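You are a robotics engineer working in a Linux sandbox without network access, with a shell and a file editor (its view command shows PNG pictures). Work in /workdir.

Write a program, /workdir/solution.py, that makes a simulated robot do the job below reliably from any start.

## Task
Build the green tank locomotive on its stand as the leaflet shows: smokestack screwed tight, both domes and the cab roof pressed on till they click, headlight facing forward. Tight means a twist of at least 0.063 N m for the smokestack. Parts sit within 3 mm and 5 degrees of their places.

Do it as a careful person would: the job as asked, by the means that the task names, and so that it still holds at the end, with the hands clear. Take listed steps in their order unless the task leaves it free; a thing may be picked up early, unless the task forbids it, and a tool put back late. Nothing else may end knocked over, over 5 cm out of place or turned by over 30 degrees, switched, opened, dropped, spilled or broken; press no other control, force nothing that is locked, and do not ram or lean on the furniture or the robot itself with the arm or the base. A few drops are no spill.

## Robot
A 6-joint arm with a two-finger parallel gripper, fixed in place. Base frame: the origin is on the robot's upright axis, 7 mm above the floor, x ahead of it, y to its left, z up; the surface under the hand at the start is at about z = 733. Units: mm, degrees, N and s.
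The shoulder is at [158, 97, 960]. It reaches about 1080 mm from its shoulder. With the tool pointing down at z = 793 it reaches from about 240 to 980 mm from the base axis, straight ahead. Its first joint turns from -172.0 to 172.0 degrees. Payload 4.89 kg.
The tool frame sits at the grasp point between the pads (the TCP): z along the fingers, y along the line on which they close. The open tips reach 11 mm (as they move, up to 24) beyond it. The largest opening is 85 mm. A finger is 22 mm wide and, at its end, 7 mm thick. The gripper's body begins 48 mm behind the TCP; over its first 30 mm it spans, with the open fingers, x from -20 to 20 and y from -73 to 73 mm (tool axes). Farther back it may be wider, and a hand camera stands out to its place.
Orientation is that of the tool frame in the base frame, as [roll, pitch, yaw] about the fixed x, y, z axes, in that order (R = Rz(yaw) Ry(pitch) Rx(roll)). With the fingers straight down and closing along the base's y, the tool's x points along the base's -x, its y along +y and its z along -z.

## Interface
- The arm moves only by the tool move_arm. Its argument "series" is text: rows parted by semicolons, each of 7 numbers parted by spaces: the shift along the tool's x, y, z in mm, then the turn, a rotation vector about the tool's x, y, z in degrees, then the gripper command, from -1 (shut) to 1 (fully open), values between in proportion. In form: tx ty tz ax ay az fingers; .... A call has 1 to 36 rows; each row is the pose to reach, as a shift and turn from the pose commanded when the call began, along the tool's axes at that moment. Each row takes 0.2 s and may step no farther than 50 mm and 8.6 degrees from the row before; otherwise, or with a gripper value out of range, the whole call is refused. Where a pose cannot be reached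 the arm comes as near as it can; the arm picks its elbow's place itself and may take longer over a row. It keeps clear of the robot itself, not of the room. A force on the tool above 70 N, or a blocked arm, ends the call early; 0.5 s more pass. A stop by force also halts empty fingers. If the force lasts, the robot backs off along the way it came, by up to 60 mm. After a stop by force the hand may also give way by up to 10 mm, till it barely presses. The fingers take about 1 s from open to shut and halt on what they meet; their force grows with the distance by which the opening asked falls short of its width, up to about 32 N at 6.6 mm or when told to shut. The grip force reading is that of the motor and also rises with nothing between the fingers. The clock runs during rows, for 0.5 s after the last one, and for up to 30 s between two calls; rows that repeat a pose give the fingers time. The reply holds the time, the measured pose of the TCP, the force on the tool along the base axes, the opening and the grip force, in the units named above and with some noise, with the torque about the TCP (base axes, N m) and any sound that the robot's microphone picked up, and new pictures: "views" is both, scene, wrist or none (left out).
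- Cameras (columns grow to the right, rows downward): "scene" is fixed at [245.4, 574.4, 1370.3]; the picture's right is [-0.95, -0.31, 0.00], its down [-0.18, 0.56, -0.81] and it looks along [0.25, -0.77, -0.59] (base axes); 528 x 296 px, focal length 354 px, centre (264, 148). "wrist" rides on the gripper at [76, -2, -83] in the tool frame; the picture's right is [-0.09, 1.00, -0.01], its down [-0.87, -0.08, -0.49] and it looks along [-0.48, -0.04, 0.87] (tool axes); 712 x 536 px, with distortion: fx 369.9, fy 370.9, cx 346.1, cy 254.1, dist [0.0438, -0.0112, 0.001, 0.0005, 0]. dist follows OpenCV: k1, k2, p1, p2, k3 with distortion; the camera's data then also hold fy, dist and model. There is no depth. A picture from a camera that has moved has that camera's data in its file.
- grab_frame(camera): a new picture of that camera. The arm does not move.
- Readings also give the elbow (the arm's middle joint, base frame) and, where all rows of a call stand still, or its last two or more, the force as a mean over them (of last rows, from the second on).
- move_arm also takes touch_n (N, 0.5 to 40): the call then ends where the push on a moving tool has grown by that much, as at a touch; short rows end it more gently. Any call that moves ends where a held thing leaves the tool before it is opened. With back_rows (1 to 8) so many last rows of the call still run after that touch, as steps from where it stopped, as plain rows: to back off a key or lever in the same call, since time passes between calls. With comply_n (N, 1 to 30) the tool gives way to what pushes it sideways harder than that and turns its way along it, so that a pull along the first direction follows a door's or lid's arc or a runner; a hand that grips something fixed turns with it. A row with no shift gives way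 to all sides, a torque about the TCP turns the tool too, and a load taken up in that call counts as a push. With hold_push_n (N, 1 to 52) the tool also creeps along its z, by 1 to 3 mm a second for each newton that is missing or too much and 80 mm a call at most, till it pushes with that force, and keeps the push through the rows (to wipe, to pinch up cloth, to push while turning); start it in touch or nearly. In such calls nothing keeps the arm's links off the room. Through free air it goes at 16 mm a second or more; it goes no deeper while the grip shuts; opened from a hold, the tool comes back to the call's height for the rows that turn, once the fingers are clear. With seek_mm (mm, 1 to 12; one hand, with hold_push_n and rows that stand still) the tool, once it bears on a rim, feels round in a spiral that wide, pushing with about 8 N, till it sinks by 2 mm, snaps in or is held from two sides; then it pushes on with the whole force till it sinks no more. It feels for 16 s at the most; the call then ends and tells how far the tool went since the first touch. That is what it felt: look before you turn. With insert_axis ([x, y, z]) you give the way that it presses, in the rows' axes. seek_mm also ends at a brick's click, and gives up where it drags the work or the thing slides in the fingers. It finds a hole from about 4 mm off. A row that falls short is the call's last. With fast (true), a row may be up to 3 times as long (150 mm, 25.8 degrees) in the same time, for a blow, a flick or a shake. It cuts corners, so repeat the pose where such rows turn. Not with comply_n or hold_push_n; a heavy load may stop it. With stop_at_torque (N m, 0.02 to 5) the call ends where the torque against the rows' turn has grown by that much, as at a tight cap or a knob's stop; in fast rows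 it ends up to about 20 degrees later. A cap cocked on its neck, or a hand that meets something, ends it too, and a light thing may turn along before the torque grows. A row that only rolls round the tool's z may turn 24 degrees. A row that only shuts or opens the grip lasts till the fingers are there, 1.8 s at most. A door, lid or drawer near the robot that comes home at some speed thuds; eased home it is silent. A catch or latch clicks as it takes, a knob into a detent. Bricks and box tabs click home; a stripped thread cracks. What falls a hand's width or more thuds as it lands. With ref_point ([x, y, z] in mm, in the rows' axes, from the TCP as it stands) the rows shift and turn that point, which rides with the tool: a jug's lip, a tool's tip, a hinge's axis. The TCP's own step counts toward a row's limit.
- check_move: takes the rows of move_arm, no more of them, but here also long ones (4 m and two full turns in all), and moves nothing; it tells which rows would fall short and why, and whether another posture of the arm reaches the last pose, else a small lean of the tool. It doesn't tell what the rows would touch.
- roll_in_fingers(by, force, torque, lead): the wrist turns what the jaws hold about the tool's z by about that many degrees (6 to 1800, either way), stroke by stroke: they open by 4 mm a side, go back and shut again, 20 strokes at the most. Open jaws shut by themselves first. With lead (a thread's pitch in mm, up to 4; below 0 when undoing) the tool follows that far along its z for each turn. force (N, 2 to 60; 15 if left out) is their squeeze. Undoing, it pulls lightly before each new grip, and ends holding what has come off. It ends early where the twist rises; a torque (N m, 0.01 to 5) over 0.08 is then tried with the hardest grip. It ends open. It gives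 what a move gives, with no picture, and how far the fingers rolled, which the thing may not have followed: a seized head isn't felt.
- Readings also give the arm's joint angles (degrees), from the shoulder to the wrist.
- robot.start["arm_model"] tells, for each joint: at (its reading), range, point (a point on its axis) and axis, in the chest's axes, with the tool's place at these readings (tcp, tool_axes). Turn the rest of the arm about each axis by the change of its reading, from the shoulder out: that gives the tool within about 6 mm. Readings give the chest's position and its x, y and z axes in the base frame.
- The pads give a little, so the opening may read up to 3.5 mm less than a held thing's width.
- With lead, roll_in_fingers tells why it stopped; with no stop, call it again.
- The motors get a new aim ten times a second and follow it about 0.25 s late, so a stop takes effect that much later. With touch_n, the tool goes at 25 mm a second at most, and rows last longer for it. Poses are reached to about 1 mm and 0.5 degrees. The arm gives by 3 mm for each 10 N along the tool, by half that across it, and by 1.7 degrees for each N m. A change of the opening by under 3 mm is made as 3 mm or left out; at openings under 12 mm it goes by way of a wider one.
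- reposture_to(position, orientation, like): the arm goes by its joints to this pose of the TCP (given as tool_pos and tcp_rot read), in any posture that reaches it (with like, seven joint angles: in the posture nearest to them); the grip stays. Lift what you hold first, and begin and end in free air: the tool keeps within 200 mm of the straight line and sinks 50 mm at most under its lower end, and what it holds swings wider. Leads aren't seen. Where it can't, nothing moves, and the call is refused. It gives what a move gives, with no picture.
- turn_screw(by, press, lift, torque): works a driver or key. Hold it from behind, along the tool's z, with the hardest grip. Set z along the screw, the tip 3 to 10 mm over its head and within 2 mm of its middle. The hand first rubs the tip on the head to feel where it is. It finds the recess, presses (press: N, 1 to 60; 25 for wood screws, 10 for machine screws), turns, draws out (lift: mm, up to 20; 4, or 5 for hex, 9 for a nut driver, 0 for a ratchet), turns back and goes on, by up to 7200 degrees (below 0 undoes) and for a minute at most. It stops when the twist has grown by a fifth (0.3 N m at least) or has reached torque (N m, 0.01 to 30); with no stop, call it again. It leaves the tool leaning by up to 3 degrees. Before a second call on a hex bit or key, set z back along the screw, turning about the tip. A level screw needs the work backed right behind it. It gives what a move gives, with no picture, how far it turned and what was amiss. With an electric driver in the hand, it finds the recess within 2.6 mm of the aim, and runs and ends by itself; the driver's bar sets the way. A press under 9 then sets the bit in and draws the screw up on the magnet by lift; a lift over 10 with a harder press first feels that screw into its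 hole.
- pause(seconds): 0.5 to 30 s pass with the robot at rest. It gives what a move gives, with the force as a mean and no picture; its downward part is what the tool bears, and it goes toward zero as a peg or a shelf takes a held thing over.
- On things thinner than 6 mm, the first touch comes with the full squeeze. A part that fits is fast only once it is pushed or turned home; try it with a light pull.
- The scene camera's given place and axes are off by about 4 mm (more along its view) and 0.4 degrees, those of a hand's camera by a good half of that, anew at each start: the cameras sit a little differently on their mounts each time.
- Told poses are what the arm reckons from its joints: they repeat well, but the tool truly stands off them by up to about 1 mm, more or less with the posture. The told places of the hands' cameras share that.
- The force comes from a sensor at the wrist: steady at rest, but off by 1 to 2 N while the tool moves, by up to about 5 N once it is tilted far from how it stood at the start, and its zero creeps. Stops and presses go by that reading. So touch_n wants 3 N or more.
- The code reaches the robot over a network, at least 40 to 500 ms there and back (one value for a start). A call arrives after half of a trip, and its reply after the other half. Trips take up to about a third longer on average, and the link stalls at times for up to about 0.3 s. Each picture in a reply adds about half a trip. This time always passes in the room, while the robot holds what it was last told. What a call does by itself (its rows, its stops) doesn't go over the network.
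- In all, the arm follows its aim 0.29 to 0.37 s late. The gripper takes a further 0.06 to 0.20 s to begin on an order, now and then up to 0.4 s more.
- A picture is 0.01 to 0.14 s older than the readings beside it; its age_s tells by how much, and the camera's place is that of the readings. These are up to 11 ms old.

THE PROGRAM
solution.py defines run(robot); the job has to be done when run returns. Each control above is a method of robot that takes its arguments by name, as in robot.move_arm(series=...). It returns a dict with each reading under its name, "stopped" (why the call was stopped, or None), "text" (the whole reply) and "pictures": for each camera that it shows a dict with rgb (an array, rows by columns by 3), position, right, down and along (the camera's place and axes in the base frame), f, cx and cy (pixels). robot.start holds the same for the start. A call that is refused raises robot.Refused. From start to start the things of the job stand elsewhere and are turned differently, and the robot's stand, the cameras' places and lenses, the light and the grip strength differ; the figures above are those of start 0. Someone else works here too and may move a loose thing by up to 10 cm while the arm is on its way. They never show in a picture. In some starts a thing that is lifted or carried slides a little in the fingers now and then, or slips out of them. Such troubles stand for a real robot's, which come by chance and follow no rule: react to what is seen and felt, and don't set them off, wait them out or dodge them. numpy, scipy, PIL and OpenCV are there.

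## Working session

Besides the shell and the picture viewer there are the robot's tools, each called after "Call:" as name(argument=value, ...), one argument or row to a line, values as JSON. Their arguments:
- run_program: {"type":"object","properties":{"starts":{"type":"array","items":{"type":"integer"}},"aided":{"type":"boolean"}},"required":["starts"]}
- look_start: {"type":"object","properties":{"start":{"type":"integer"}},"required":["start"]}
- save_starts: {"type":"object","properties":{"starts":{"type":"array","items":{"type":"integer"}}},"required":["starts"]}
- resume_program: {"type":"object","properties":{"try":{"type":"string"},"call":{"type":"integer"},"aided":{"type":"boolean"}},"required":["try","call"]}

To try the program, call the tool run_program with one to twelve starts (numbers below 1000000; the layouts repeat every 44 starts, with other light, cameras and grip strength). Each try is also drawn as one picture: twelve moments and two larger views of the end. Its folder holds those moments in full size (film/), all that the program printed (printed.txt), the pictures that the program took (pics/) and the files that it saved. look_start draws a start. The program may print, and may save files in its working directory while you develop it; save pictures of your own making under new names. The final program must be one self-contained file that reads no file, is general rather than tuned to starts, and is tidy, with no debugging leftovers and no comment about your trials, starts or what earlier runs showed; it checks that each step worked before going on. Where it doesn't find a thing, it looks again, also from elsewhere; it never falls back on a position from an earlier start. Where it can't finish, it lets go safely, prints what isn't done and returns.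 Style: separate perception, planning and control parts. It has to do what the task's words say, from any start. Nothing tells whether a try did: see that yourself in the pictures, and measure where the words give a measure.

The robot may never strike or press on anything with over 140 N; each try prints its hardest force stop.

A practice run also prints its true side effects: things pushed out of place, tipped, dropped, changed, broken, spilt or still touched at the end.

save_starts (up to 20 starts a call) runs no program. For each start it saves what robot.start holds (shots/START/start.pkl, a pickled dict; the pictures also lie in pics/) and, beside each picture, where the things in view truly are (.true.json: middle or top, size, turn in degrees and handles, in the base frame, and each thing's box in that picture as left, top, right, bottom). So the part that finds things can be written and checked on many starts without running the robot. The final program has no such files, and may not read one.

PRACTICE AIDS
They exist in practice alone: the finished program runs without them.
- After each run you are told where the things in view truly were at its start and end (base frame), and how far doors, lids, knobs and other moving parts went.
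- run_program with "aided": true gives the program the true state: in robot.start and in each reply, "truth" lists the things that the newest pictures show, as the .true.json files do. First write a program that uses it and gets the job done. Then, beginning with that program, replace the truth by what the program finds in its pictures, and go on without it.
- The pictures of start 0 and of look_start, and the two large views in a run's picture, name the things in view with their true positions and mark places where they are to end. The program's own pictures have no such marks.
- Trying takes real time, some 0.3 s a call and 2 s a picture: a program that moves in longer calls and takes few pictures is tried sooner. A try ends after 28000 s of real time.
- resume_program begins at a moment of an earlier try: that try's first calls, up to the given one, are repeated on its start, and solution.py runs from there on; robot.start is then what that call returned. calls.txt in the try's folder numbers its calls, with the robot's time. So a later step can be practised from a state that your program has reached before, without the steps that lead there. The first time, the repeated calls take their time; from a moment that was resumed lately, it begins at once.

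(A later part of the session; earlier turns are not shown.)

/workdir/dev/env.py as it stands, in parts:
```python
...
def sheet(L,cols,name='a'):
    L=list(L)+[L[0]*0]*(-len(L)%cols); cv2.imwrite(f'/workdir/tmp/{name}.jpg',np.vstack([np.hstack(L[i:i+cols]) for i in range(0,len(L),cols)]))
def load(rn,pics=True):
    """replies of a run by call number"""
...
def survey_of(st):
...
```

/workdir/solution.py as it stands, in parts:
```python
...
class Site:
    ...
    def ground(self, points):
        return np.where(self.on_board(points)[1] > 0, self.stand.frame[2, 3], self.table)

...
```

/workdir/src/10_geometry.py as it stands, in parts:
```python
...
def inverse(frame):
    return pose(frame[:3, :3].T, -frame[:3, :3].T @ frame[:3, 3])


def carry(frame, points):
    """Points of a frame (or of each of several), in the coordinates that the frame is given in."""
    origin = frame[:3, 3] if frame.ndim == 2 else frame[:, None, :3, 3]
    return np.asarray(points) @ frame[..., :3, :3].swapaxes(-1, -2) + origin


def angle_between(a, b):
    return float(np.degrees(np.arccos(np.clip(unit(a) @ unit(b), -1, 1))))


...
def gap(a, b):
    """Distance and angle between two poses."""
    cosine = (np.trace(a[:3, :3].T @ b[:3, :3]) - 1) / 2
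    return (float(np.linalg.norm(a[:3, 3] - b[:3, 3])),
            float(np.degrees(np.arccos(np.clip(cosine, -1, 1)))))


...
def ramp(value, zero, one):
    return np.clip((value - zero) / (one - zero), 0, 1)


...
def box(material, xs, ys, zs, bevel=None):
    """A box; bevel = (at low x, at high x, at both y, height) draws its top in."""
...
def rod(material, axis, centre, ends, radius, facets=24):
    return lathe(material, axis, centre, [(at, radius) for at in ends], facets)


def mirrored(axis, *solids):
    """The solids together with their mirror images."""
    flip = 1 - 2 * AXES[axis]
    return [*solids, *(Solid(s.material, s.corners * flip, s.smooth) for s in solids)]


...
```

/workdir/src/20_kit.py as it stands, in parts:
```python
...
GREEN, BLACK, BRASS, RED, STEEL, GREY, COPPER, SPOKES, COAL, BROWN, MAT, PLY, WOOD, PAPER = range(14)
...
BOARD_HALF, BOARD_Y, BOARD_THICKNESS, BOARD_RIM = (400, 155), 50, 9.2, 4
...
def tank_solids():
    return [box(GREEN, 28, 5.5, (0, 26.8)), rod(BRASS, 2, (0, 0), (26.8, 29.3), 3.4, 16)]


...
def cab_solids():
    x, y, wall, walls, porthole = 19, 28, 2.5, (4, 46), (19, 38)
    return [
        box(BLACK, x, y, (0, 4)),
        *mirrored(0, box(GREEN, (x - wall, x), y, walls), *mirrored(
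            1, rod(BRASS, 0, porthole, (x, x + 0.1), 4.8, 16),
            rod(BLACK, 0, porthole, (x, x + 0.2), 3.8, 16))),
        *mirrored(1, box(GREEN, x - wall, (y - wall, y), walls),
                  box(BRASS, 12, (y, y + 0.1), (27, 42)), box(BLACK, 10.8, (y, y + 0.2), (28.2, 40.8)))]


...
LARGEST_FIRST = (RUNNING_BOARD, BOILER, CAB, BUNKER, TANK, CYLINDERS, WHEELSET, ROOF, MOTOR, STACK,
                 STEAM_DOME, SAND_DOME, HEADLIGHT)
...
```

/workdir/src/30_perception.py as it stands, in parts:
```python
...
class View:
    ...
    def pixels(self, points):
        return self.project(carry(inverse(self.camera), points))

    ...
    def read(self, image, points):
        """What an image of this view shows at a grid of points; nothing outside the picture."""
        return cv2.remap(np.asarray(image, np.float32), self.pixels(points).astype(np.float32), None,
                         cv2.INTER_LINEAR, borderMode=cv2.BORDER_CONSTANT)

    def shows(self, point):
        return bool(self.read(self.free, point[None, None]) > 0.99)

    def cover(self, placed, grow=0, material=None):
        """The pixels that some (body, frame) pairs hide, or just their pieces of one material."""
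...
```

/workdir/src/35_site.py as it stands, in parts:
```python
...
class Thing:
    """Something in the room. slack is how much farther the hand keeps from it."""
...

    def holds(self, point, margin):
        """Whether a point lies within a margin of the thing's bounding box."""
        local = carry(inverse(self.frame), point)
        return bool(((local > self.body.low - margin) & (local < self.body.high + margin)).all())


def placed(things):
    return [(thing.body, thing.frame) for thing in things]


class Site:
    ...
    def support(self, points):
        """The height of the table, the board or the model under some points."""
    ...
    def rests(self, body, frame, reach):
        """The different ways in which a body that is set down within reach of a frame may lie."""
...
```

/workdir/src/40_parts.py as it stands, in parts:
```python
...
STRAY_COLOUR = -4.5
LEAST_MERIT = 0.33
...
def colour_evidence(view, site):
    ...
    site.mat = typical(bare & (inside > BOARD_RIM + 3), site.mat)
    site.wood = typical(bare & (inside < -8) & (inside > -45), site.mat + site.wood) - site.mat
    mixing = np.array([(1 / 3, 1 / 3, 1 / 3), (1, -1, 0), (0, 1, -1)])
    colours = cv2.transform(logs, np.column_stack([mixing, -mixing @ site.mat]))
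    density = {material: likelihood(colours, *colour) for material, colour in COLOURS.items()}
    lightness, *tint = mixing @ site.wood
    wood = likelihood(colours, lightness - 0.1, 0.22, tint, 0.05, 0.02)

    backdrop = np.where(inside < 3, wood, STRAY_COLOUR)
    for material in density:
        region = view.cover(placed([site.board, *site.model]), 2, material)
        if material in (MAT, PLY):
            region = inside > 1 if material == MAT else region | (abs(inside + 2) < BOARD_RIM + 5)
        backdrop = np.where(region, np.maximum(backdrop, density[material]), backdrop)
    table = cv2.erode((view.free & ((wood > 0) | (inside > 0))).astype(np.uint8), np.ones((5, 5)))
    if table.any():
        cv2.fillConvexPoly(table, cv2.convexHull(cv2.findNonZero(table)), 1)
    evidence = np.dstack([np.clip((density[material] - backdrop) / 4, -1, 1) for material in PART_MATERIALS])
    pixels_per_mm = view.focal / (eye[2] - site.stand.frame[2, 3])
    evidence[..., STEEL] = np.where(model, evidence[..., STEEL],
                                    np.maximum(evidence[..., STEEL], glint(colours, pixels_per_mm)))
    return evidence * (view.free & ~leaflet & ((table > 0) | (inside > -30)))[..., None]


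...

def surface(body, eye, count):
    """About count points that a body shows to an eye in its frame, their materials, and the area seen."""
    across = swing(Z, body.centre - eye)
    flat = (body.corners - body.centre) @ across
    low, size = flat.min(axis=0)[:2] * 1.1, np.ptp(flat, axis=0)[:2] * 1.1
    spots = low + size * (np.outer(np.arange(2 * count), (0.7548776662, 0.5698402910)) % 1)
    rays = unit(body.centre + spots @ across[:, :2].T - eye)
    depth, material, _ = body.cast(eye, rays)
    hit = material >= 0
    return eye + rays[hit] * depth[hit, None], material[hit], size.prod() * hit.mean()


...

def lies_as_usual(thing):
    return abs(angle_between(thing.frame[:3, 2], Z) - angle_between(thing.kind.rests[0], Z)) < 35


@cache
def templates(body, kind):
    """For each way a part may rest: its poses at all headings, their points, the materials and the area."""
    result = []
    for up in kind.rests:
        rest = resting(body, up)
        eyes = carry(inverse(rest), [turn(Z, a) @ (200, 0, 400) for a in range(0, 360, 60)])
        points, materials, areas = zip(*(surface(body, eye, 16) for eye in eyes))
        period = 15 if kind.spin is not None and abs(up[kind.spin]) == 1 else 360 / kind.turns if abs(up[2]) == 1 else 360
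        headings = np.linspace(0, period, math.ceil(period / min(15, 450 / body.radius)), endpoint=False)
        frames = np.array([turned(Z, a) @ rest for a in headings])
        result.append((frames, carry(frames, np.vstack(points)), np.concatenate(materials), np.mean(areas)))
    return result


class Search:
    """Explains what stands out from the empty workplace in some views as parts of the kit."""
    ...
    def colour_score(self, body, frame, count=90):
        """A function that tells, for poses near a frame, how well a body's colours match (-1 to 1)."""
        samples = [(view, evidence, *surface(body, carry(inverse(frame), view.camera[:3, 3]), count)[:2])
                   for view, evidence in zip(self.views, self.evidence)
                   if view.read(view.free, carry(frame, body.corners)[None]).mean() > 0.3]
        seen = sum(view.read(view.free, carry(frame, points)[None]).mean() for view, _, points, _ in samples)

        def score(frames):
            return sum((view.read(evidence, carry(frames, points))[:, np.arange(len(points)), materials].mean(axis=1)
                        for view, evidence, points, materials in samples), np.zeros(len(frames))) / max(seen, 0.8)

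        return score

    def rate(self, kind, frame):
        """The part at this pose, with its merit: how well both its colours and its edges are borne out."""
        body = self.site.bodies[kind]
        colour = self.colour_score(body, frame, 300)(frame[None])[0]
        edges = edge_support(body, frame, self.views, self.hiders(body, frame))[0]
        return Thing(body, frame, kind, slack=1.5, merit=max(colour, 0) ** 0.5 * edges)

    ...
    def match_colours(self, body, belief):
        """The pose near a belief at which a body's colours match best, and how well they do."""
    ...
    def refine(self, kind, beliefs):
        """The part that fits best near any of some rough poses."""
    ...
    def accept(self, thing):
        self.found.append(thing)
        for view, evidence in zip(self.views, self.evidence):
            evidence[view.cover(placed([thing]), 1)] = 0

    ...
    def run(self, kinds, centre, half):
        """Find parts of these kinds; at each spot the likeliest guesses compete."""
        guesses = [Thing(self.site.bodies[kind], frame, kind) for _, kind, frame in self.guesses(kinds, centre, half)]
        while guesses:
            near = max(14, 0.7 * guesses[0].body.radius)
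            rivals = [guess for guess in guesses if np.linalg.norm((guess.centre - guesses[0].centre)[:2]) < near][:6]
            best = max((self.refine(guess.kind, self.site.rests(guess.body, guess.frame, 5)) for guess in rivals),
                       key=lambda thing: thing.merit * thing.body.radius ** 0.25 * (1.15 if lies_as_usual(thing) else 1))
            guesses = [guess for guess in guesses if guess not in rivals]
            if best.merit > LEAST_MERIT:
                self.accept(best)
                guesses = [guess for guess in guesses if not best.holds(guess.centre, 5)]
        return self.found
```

View /workdir/tmp/a.jpg

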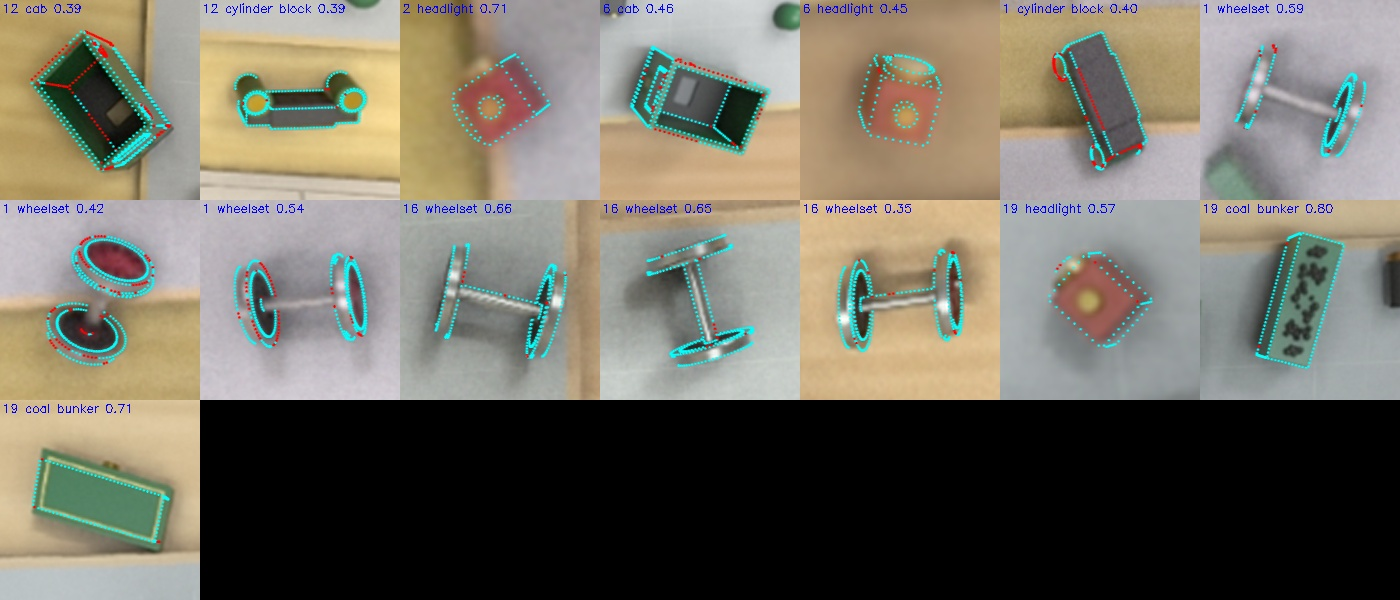

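```bash
cd /workdir && python - <<'EOF'
p='src/40_parts.py'; s=open(p).read()
old=s[s.index("    pixels_per_mm = view.focal"):s.index("def surface(")]
new='''    shine = glint(colours, np.array(tint), view.focal / (eye[2] - site.stand.frame[2, 3]))
    evidence[..., STEEL] = np.maximum(evidence[..., STEEL], np.where(model | ply & (density[PLY] > 0), -1, shine))
    return evidence * (view.free & ~leaflet & ((table > 0) | (inside > -30)))[..., None]


def glint(colours, wood, pixels_per_mm):
    """From -1 to 1, whether each pixel lies among the pale streaks that polished steel shows."""
    size = 2 * round(1.6 * pixels_per_mm) + 1
    disc = cv2.getStructuringElement(cv2.MORPH_ELLIPSE, (size, size))
    streaks = cv2.morphologyEx(colours[..., 0], cv2.MORPH_TOPHAT, disc)
    mirrored_wood = np.clip(colours[..., 1:] @ wood / (wood @ wood), 0, 0.5)[..., None] * wood
    pale = ramp(np.linalg.norm(colours[..., 1:] - mirrored_wood, axis=2), 0.2, 0.1)
    return 2 * pale * ramp(cv2.dilate(streaks * pale, disc), 0.03, 0.12) - 1


'''
s=s.replace(old,new)
old=s[s.index("    backdrop = np.where(inside < 3"):s.index("    table = cv2.erode((view.free")]
new='''    ply = view.cover(placed([site.board]), 2, PLY) | (abs(inside + 2) < BOARD_RIM + 5)
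    regions = {material: view.cover(placed(site.model), 2, material) for material in density}
    backdrop = np.where(inside < 3, wood, STRAY_COLOUR)
    for material, region in (regions | {MAT: inside > 1, PLY: ply}).items():
        backdrop = np.where(region, np.maximum(backdrop, density[material]), backdrop)
'''
s=s.replace(old,new)
old=s[s.index("        seen = sum(view.read(view.free, carry(frame, points)"):s.index("    def rate(self")]
new='''        seen = sum(view.read(view.free, carry(frame, points)[None]).mean() for view, _, points, _ in samples)

        def score(frames):
            total = np.zeros(len(frames))
            for view, evidence, points, materials in samples:
                rarity = np.bincount(materials)[materials] ** -0.5
                values = view.read(evidence, carry(frames, points))[:, np.arange(len(points)), materials]
                total += values @ rarity / rarity.sum()
            return total / max(seen, 0.8)

        return score

'''
s=s.replace(old,new)
old=s[s.index("            best = max((self.refine(guess.kind"):]
new='''            guesses = [guess for guess in guesses if guess not in rivals]
            fits = [self.refine(guess.kind, self.site.rests(guess.body, guess.frame, 5)) for guess in rivals]
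            for fit in sorted(fits, key=standing, reverse=True):
                if fit.merit > LEAST_MERIT and not any(fit.overlaps(thing) for thing in self.found):
                    self.accept(fit)
                    guesses = [guess for guess in guesses if not fit.holds(guess.centre, 5)]
        return self.found
'''
s=s.replace(old,new)
old=s[s.index("def lies_as_usual"):s.index("@cache\ndef templates")]
new='''def standing(thing):
    """Ranks rival fits: by merit, by the area they explain, and by whether the part lies as usual."""
    area = surface(thing.body, carry(inverse(thing.frame), thing.centre + 300 * Z), 100)[2]
    usual = abs(angle_between(thing.frame[:3, 2], Z) - angle_between(thing.kind.rests[0], Z)) < 35
    return thing.merit * area ** 0.25 * (1.15 if usual else 1)


'''
s=s.replace(old,new)
open(p,'w').write(s)
p='src/35_site.py'; s=open(p).read()
s=s.replace('''

def placed(things):''','''
    def overlaps(self, other):
        """Whether one of two things lies for a good part inside the other's bounding box."""
        return any(a.holds(carry(b.frame, b.body.wire), 1).mean() > 0.3 for a, b in ((self, other), (other, self)))


def placed(things):''')
s=s.replace('''    def holds(self, point, margin):
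        """Whether a point lies within a margin of the thing's bounding box."""
        local = carry(inverse(self.frame), point)
        return bool(((local > self.body.low - margin) & (local < self.body.high + margin)).all())''','''    def holds(self, points, margin):
        """Whether points lie within a margin of the thing's bounding box."""
        local = carry(inverse(self.frame), points)
        return ((local > self.body.low - margin) & (local < self.body.high + margin)).all(axis=-1)''')
open(p,'w').write(s)
p='src/20_kit.py'; s=open(p).read()
s=s.replace('''    return [box(GREEN, 28, 5.5, (0, 26.8)), rod(BRASS, 2, (0, 0), (26.8, 29.3), 3.4, 16)]''','''    return [box(GREEN, 28, 5.5, (0, 26.8)), rod(BRASS, 2, (0, 0), (26.8, 29.3), 3.4, 16)]''')
s=s.replace('''        box(BLACK, x, y, (0, 4)),
        *mirrored(0, box(GREEN, (x - wall, x), y, walls), *mirrored(''','''        *mirrored(0, box(BLACK, (8.3, x), y, (0, 4)), box(GREEN, (x - wall, x), y, walls), *mirrored(''')
s=s.replace('''        *mirrored(1, box(GREEN, x - wall, (y - wall, y), walls),''','''        *mirrored(1, box(BLACK, 8.3, (5.3, y), (0, 4)), box(GREEN, x - wall, (y - wall, y), walls),''')
open(p,'w').write(s)
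EOF
cd dev && (python t7.py a 12 2 6 1 16 > ../tmp/a.txt 2>&1 & python t7.py b 0 19 22 4 5 > ../tmp/b.txt 2>&1; wait); cat ../tmp/a.txt ../tmp/b.txt
```

```text
  MISS wheelset 0 [385.  -8.  14.] 4
12 15 [128] 0.7 11.3 [(0.42, 'cylinder block'), (0.46, 'wheelset'), (0.48, 'cab')]
  pose headlight 0 0 91 0.65
2 16 [149] 0.7 11.3 [(0.49, 'cab'), (0.53, 'wheelset'), (0.57, 'wheelset')]
6 16 [121] 0.6 10.7 [(0.4, 'headlight'), (0.47, 'cab'), (0.51, 'wheelset')]
1 16 [138] 0.6 12.0 [(0.43, 'cab'), (0.43, 'wheelset'), (0.51, 'cylinder block')]
16 16 [134] 0.7 12.4 [(0.46, 'wheelset'), (0.57, 'cab'), (0.63, 'wheelset')]
0 16 [134] 0.7 10.9 [(0.53, 'cab'), (0.54, 'wheelset'), (0.58, 'boiler')]
  pose headlight 89 0 1 0.55
  false coal bunker 0.71 [258. 227.  -3.]
19 17 [101] 0.7 8.3 [(0.52, 'wheelset'), (0.55, 'headlight'), (0.59, 'wheelset')]
  pose side tank 112 90 0 0.59
  false coal bunker 0.66 [227. 219.  -1.]
22 17 [125] 0.6 10.4 [(0.59, 'cab'), (0.59, 'side tank'), (0.61, 'wheelset')]
  MISS wheelset 0 [210. -97.  15.] 4
4 15 [150] 0.6 11.0 [(0.48, 'cab'), (0.54, 'wheelset'), (0.55, 'wheelset')]
5 16 [239] 0.6 15.4 [(0.47, 'wheelset'), (0.48, 'cab'), (0.57, 'wheelset')]
```

```bash
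cd /workdir/dev && cat > t8.py <<'EOF'
from env import *
ims=[]
for st,at in ((12,(385,-8,14)),(4,(210,-97,15)),(22,(227,219,0)),(19,(258,227,0))):
    site,V,W,T=survey_of(st); S=Search(site,V); c=carry(site.stand.frame,np.array(at)*site.scale)
    for g in S.guesses(LARGEST_FIRST,site.board.centre,(470,290)):
        if np.linalg.norm(carry(g[2],site.bodies[g[1]].centre)-c)<25:
            B=site.rests(site.bodies[g[1]],g[2],5); t=S.refine(g[1],B); print(st,round(g[0]),g[1].name,carry(g[2],site.bodies[g[1]].centre)-c,t.centre-c,round(t.merit,2),round(standing(t),2),[(round(gap(b.frame,g[2])[1]),round(S.match_colours(t.body,b)[1],2)) for b in B],t.frame[2,:3])
    for k in sorted(range(8),key=lambda k:np.linalg.norm(V[k].camera[:3,3]-c)-999*V[k].shows(c))[:2]:
            p=V[k].pixels(c)
            A=np.array([[2,0,90-2*p[0]],[0,2,90-2*p[1]]]); e=S.evidence[k]
            ims.append(np.vstack([cv2.warpAffine(im,A,(180,180)) for im in (V[k].rgb[:,:,::-1].astype(np.uint8),(127+127*e[...,[STEEL,GREEN,BRASS]]).astype(np.uint8))]))
sheet(ims,8)
EOF
python t8.py
```

```text
12 104 motor [-3.11  0.49 -5.71] [-0.82  0.05 -5.74] 0.0 0.0 [(0, 0.19)] [ 1. -0. -0.]
22 1164 side tank [ 0.46  4.77 -3.19] [-1.53  3.28 -3.56] 0.59 3.62 [(19, 0.9), (0, 0.86)] [ 0.08  0.92 -0.38]
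22 1044 coal bunker [-0.36  0.61  0.58] [-0.59  1.76 -2.16] 0.55 3.27 [(0, 0.94), (29, 0.77)] [ 1.   -0.03 -0.07]
22 1013 coal bunker [-0.36  0.61  3.13] [ 0.25  0.94 -2.3 ] 0.68 3.85 [(0, 0.9), (38, 0.79)] [ 0.07  0.27 -0.96]
22 999 coal bunker [-0.36  0.61  3.13] [-0.4   0.12 -1.14] 0.66 4.25 [(0, 0.89), (38, 0.78)] [-0.05  0.06  1.  ]
22 811 coal bunker [ 1.31 -1.87 16.13] [ 1.12 -0.64 12.09] 0.42 2.02 [(0, 0.93), (38, 0.67)] [0.07 1.   0.01]
22 723 side tank [ 1.31 -1.88  5.43] [1.94 2.74 3.63] 0.36 2.06 [(35, 0.73), (0, 0.66), (38, 0.71)] [-0.44 -0.41  0.79]
22 675 side tank [-0.36  0.62  5.43] [1.83 0.87 4.42] 0.43 2.5 [(0, 0.84), (33, 0.81)] [ 0.02 -0.44 -0.9 ]
22 299 cylinder block [-1.18 -3.55  0.66] [ 1.56  1.48 -1.81] 0.32 1.78 [(0, 0.42), (37, 0.29)] [ 0.    0.13 -0.99]
22 235 sand dome [ 2.95  6.44 -1.23] [ 4.8   4.53 -1.3 ] 0.15 0.55 [(0, 1.0)] [-0. -0. -1.]
22 232 sand dome [-7.84 -4.4  -1.23] [-9.84 -4.67 -1.21] 0.36 1.51 [(0, 1.0)] [ 0. -0.  1.]
22 230 sand dome [-10.33  -6.07  -0.58] [-10.06  -5.58  -0.57] 0.1 0.38 [(0, 1.0)] [ 1. -0.  0.]
22 230 sand dome [-7.84 -4.4  -0.58] [-8.45 -4.77 -0.61] 0.1 0.38 [(0, 1.0)] [ 1. -0.  0.]
22 230 sand dome [-5.35 -2.73 -0.58] [-5.15 -2.58 -0.53] 0.1 0.38 [(0, 1.0)] [1. 0. 0.]
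22 230 sand dome [-2.85 -1.06 -0.58] [-4.34 -1.37 -0.57] 0.1 0.39 [(0, 1.0)] [1. 0. 0.]
22 230 sand dome [-0.36  0.61 -0.58] [-1.7   1.06 -0.55] 0.09 0.34 [(0, 1.0)] [1. 0. 0.]
22 230 sand dome [ 2.13  2.28 -0.58] [ 0.2   2.26 -0.53] 0.09 0.35 [(0, 1.0)] [ 1.  0. -0.]
22 230 sand dome [-4.53  1.43 -0.58] [-3.73  1.2  -0.56] 0.1 0.39 [(0, 1.0)] [ 1. -0. -0.]
22 230 sand dome [-2.03  3.1  -0.58] [-1.57  4.04 -0.57] 0.08 0.32 [(0, 1.0)] [ 1. -0. -0.]
22 230 sand dome [ 0.46  4.77 -0.58] [ 0.92  6.14 -0.59] 0.09 0.33 [(0, 1.0)] [ 1. -0.  0.]
22 230 sand dome [ 2.95  6.44 -0.58] [ 3.25  7.93 -0.58] 0.08 0.31 [(0, 1.0)] [ 1. -0.  0.]
22 230 sand dome [ 5.44  8.11 -0.58] [ 5.36  9.22 -0.57] 0.08 0.31 [(0, 1.0)] [ 1. -0.  0.]
22 230 sand dome [ 7.94  9.78 -0.58] [ 9.04 11.35 -0.44] 0.44 1.63 [(0, 1.0)] [ 1. -0.  0.]
22 230 sand dome [10.43 11.45 -0.58] [10.91  8.76 -0.6 ] 0.79 2.97 [(0, 1.0)] [ 1. -0.  0.]
22 154 cylinder block [ 1.31 -1.88  1.15] [1.42 0.76 0.62] 0.14 0.71 [(0, 0.27), (38, 0.17)] [ 1.   -0.05  0.03]
22 67 steam dome [-15.31  -9.41   0.92] [-16.81  -7.97  -1.3 ] 0.22 0.93 [(0, 0.2), (29, 0.21)] [ 0.81 -0.57  0.15]
22 63 steam dome [11.25 15.62  0.92] [11.61 17.97  0.7 ] 0.0 0.0 [(0, 0.16)] [ 1. -0. -0.]
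22 59 steam dome [16.26  8.14  0.7 ] [18.12  7.11 -1.18] 0.14 0.7 [(0, 0.26), (38, 0.2)] [-0.32  0.24  0.92]
22 55 steam dome [13.77  6.47  0.7 ] [15.24  5.84  0.25] 0.0 0.0 [(0, 0.19), (45, 0.17)] [ 0.09  0.07 -0.99]
22 53 steam dome [-16.16  -2.76   0.7 ] [-17.01  -3.95   0.78] 0.0 0.0 [(0, 0.16)] [ 0. -0.  1.]
19 1161 side tank [-1.52  1.34 -3.19] [-1.45  1.13 -3.11] 0.72 4.35 [(0, 0.87), (23, 0.88)] [0.   1.   0.01]
19 1001 coal bunker [1.47 1.26 0.52] [-0.95  1.3  -5.05] 0.57 3.41 [(0, 0.9), (26, 0.74)] [ 0.97  0.13 -0.21]
19 993 coal bunker [ 1.39 -1.74  3.03] [-0.03 -0.04 -3.25] 0.71 4.46 [(0, 0.89), (32, 0.78)] [0.02 0.04 1.  ]
19 975 coal bunker [ 1.39 -1.74  3.03] [ 0.05 -0.48 -2.71] 0.65 3.57 [(0, 0.88), (32, 0.82)] [-0.02  0.12 -0.99]
19 694 side tank [1.46 1.26 5.31] [-0.27  0.52  4.05] 0.37 2.41 [(0, 0.69), (26, 0.7)] [-0.05  0.42  0.91]
19 648 side tank [1.46 1.26 5.31] [1.29 0.39 4.81] 0.26 1.3 [(0, 0.79)] [-0.01  0.   -1.  ]
19 629 coal bunker [ 1.29 -4.73 15.85] [ 0.51 -4.   15.35] 0.33 1.52 [(0, 0.8)] [-0.  1.  0.]
19 269 cylinder block [ 1.39 -1.74  0.61] [ 0.38  2.14 -2.7 ] 0.39 2.18 [(0, 0.39), (10, 0.38)] [ 0.04  0.19 -0.98]
19 229 sand dome [-1.69 -4.65 -1.26] [-1.65 -5.   -1.34] 0.1 0.38 [(0, 1.0)] [-0. -0. -1.]
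19 224 sand dome [-1.61 -1.65 -1.26] [-2.58 -1.93 -1.27] 0.13 0.54 [(0, 1.0)] [-0. -0.  1.]
19 224 sand dome [-1.61 -1.65 -0.62] [-2.15 -2.17 -0.57] 0.11 0.39 [(0, 1.0)] [ 1.  0. -0.]
```

View /workdir/tmp/a.jpg

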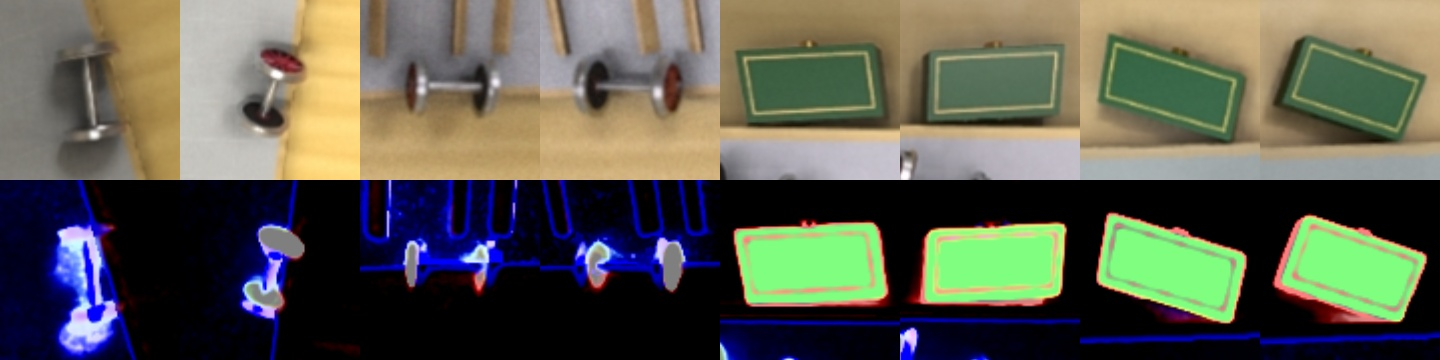

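```bash
cd /workdir && python - <<'EOF'
p='src/40_parts.py'; s=open(p).read()
s=s.replace("np.where(model | ply & (density[PLY] > 0), -1, shine))","np.where(model, -1, shine))")
s=s.replace('''        return Thing(body, frame, kind, slack=1.5, merit=max(colour, 0) ** 0.5 * edges)''','''        points = carry(frame, body.wire)
        lowest = [(points[:, 2] - self.site.support(points + aside)).min() for aside in 2 * np.array([X, -X, Y, -Y])]
        grounded = 0.4 + 0.6 * ramp(max(min(lowest), -max(lowest)), 6, 1)
        return Thing(body, frame, kind, slack=1.5, merit=max(colour, 0) ** 0.5 * edges * grounded)''')
s=s.replace('''"""The part at this pose, with its merit: how well both its colours and its edges are borne out."""''','''"""The part at this pose, with its merit: by its colours, its edges and its touch with the ground."""''')
s=s.replace('''            rivals = [guess for guess in guesses if np.linalg.norm((guess.centre - guesses[0].centre)[:2]) < near][:6]''','''            rivals = [guess for guess in guesses if np.linalg.norm((guess.centre - guesses[0].centre)[:2]) < near][:8]''')
open(p,'w').write(s)
p='src/35_site.py'; s=open(p).read()
s=s.replace("a.holds(carry(b.frame, b.body.wire), 1).mean() > 0.3 for","a.holds((carry(b.frame, b.body.wire) + b.centre) / 2, 1).mean() > 0.4\n                   for")
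open(p,'w').write(s)
EOF
cd dev && (python t7.py a 12 2 6 1 16 > ../tmp/a.txt 2>&1 & python t7.py b 0 19 22 4 5 > ../tmp/b.txt 2>&1; wait); cat ../tmp/a.txt ../tmp/b.txt
```

```text
12 16 [145] 0.7 12.7 [(0.42, 'cylinder block'), (0.47, 'wheelset'), (0.48, 'cab')]
  pose headlight 0 0 91 0.65
2 16 [161] 0.7 12.7 [(0.49, 'cab'), (0.52, 'wheelset'), (0.58, 'boiler')]
6 16 [141] 0.6 12.8 [(0.41, 'headlight'), (0.47, 'cab'), (0.51, 'wheelset')]
1 16 [162] 0.6 15.1 [(0.43, 'cab'), (0.46, 'wheelset'), (0.51, 'cylinder block')]
16 16 [155] 0.6 14.1 [(0.46, 'wheelset'), (0.57, 'cab'), (0.63, 'wheelset')]
0 16 [154] 0.7 13.6 [(0.51, 'wheelset'), (0.53, 'cab'), (0.58, 'boiler')]
19 16 [122] 0.8 10.7 [(0.55, 'wheelset'), (0.59, 'wheelset'), (0.6, 'cylinder block')]
  MISS side tank 90 [229. 223.  -3.] 2
  false side tank 0.43 [229. 219.   5.]
22 16 [144] 0.6 12.4 [(0.59, 'cab'), (0.61, 'wheelset'), (0.62, 'wheelset')]
4 16 [171] 0.6 13.1 [(0.48, 'cab'), (0.48, 'wheelset'), (0.54, 'wheelset')]
5 16 [260] 0.6 17.3 [(0.47, 'wheelset'), (0.48, 'cab'), (0.57, 'wheelset')]
```

```bash
cd /workdir && python - <<'EOF'
from dev.env import *
R=load('009_start12'); r=R[max(R)]
print({k:v for k,v in r.items() if k not in('truth','pictures','kw')})
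EOF
cat runs/009_start12/log.txt | tail -11
```

```text
{'stopped': None, 'text': "time_s: 65.2\ntool_pos: [501.7, -477.8, 884.4]\ntcp_rot: [179.9, -3.9, -33.9]\nft_force: [-0.3, 0.1, -0.1]\nft_torque: [-0.02, -0.05, 0.01]\nwidth: 85.2\nfinger_force: 0.2\njoint angles: [-59.7, 27.3, 0.0, 96.5, 127.3, 88.4, 154.2]\nelbow: [164.0, -165.1, 1338.1]\njoints allow a turn about the tool's z of: [20.0, -330.0]\nchest position: [0.1, 0.0, 960.0]\nchest axes: [[1.0, 0.0, 0.0], [0.0, 1.0, 0.0], [0.0, 0.0, 1.0]]", 'time_s': 65.2, 'tool_pos': [501.7, -477.8, 884.4], 'tcp_rot': [179.9, -3.9, -33.9], 'ft_force': [-0.3, 0.1, -0.1], 'ft_torque': [-0.02, -0.05, 0.01], 'width': 85.2, 'finger_force': 0.2, 'joint angles': [-59.7, 27.3, 0.0, 96.5, 127.3, 88.4, 154.2], 'elbow': [164.0, -165.1, 1338.1], "joints allow a turn about the tool's z of": [20.0, -330.0], 'chest position': [0.1, 0.0, 960.0], 'chest axes': [[1.0, 0.0, 0.0], [0.0, 1.0, 0.0], [0.0, 0.0, 1.0]], 'call': 'move_arm', 'n': 38, 'run': '009_start12'}
28 stand 1 [19. 25.] [-0.3  -0.33  0.04] [-0.09  0.1  -0.1 ] 46.5 33
settle [-0.3   0.53 -0.12] [-0.14 -0.   -0.  ]
settle [ 0.48 -0.24  0.13] [-0.14 -0.   -0.  ]
settle [-0.34  0.31 -0.03] [ 0.26 -0.2  -0.  ]
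settle [ 0.77 -0.19  0.05] [-0.14 -0.   -0.  ]
wait [ 0.77 -0.19 -0.05] [-0.14 -0.   -0.  ]
wait [ 0.77 -0.19 -0.05] [-0.14 -0.   -0.  ]
z [-0.37 -0.05  0.47] [-0.14 -0.   -0.  ]
z [-0.52 -0.02 -0.64] [ 0.46  0.2  -0.01]
z [ 0.63 -0.58 -0.06] [-0.14 -0.   -0.  ]
z [-0.35  0.17  0.48] [-0.14 -0.   -0.  ]
```

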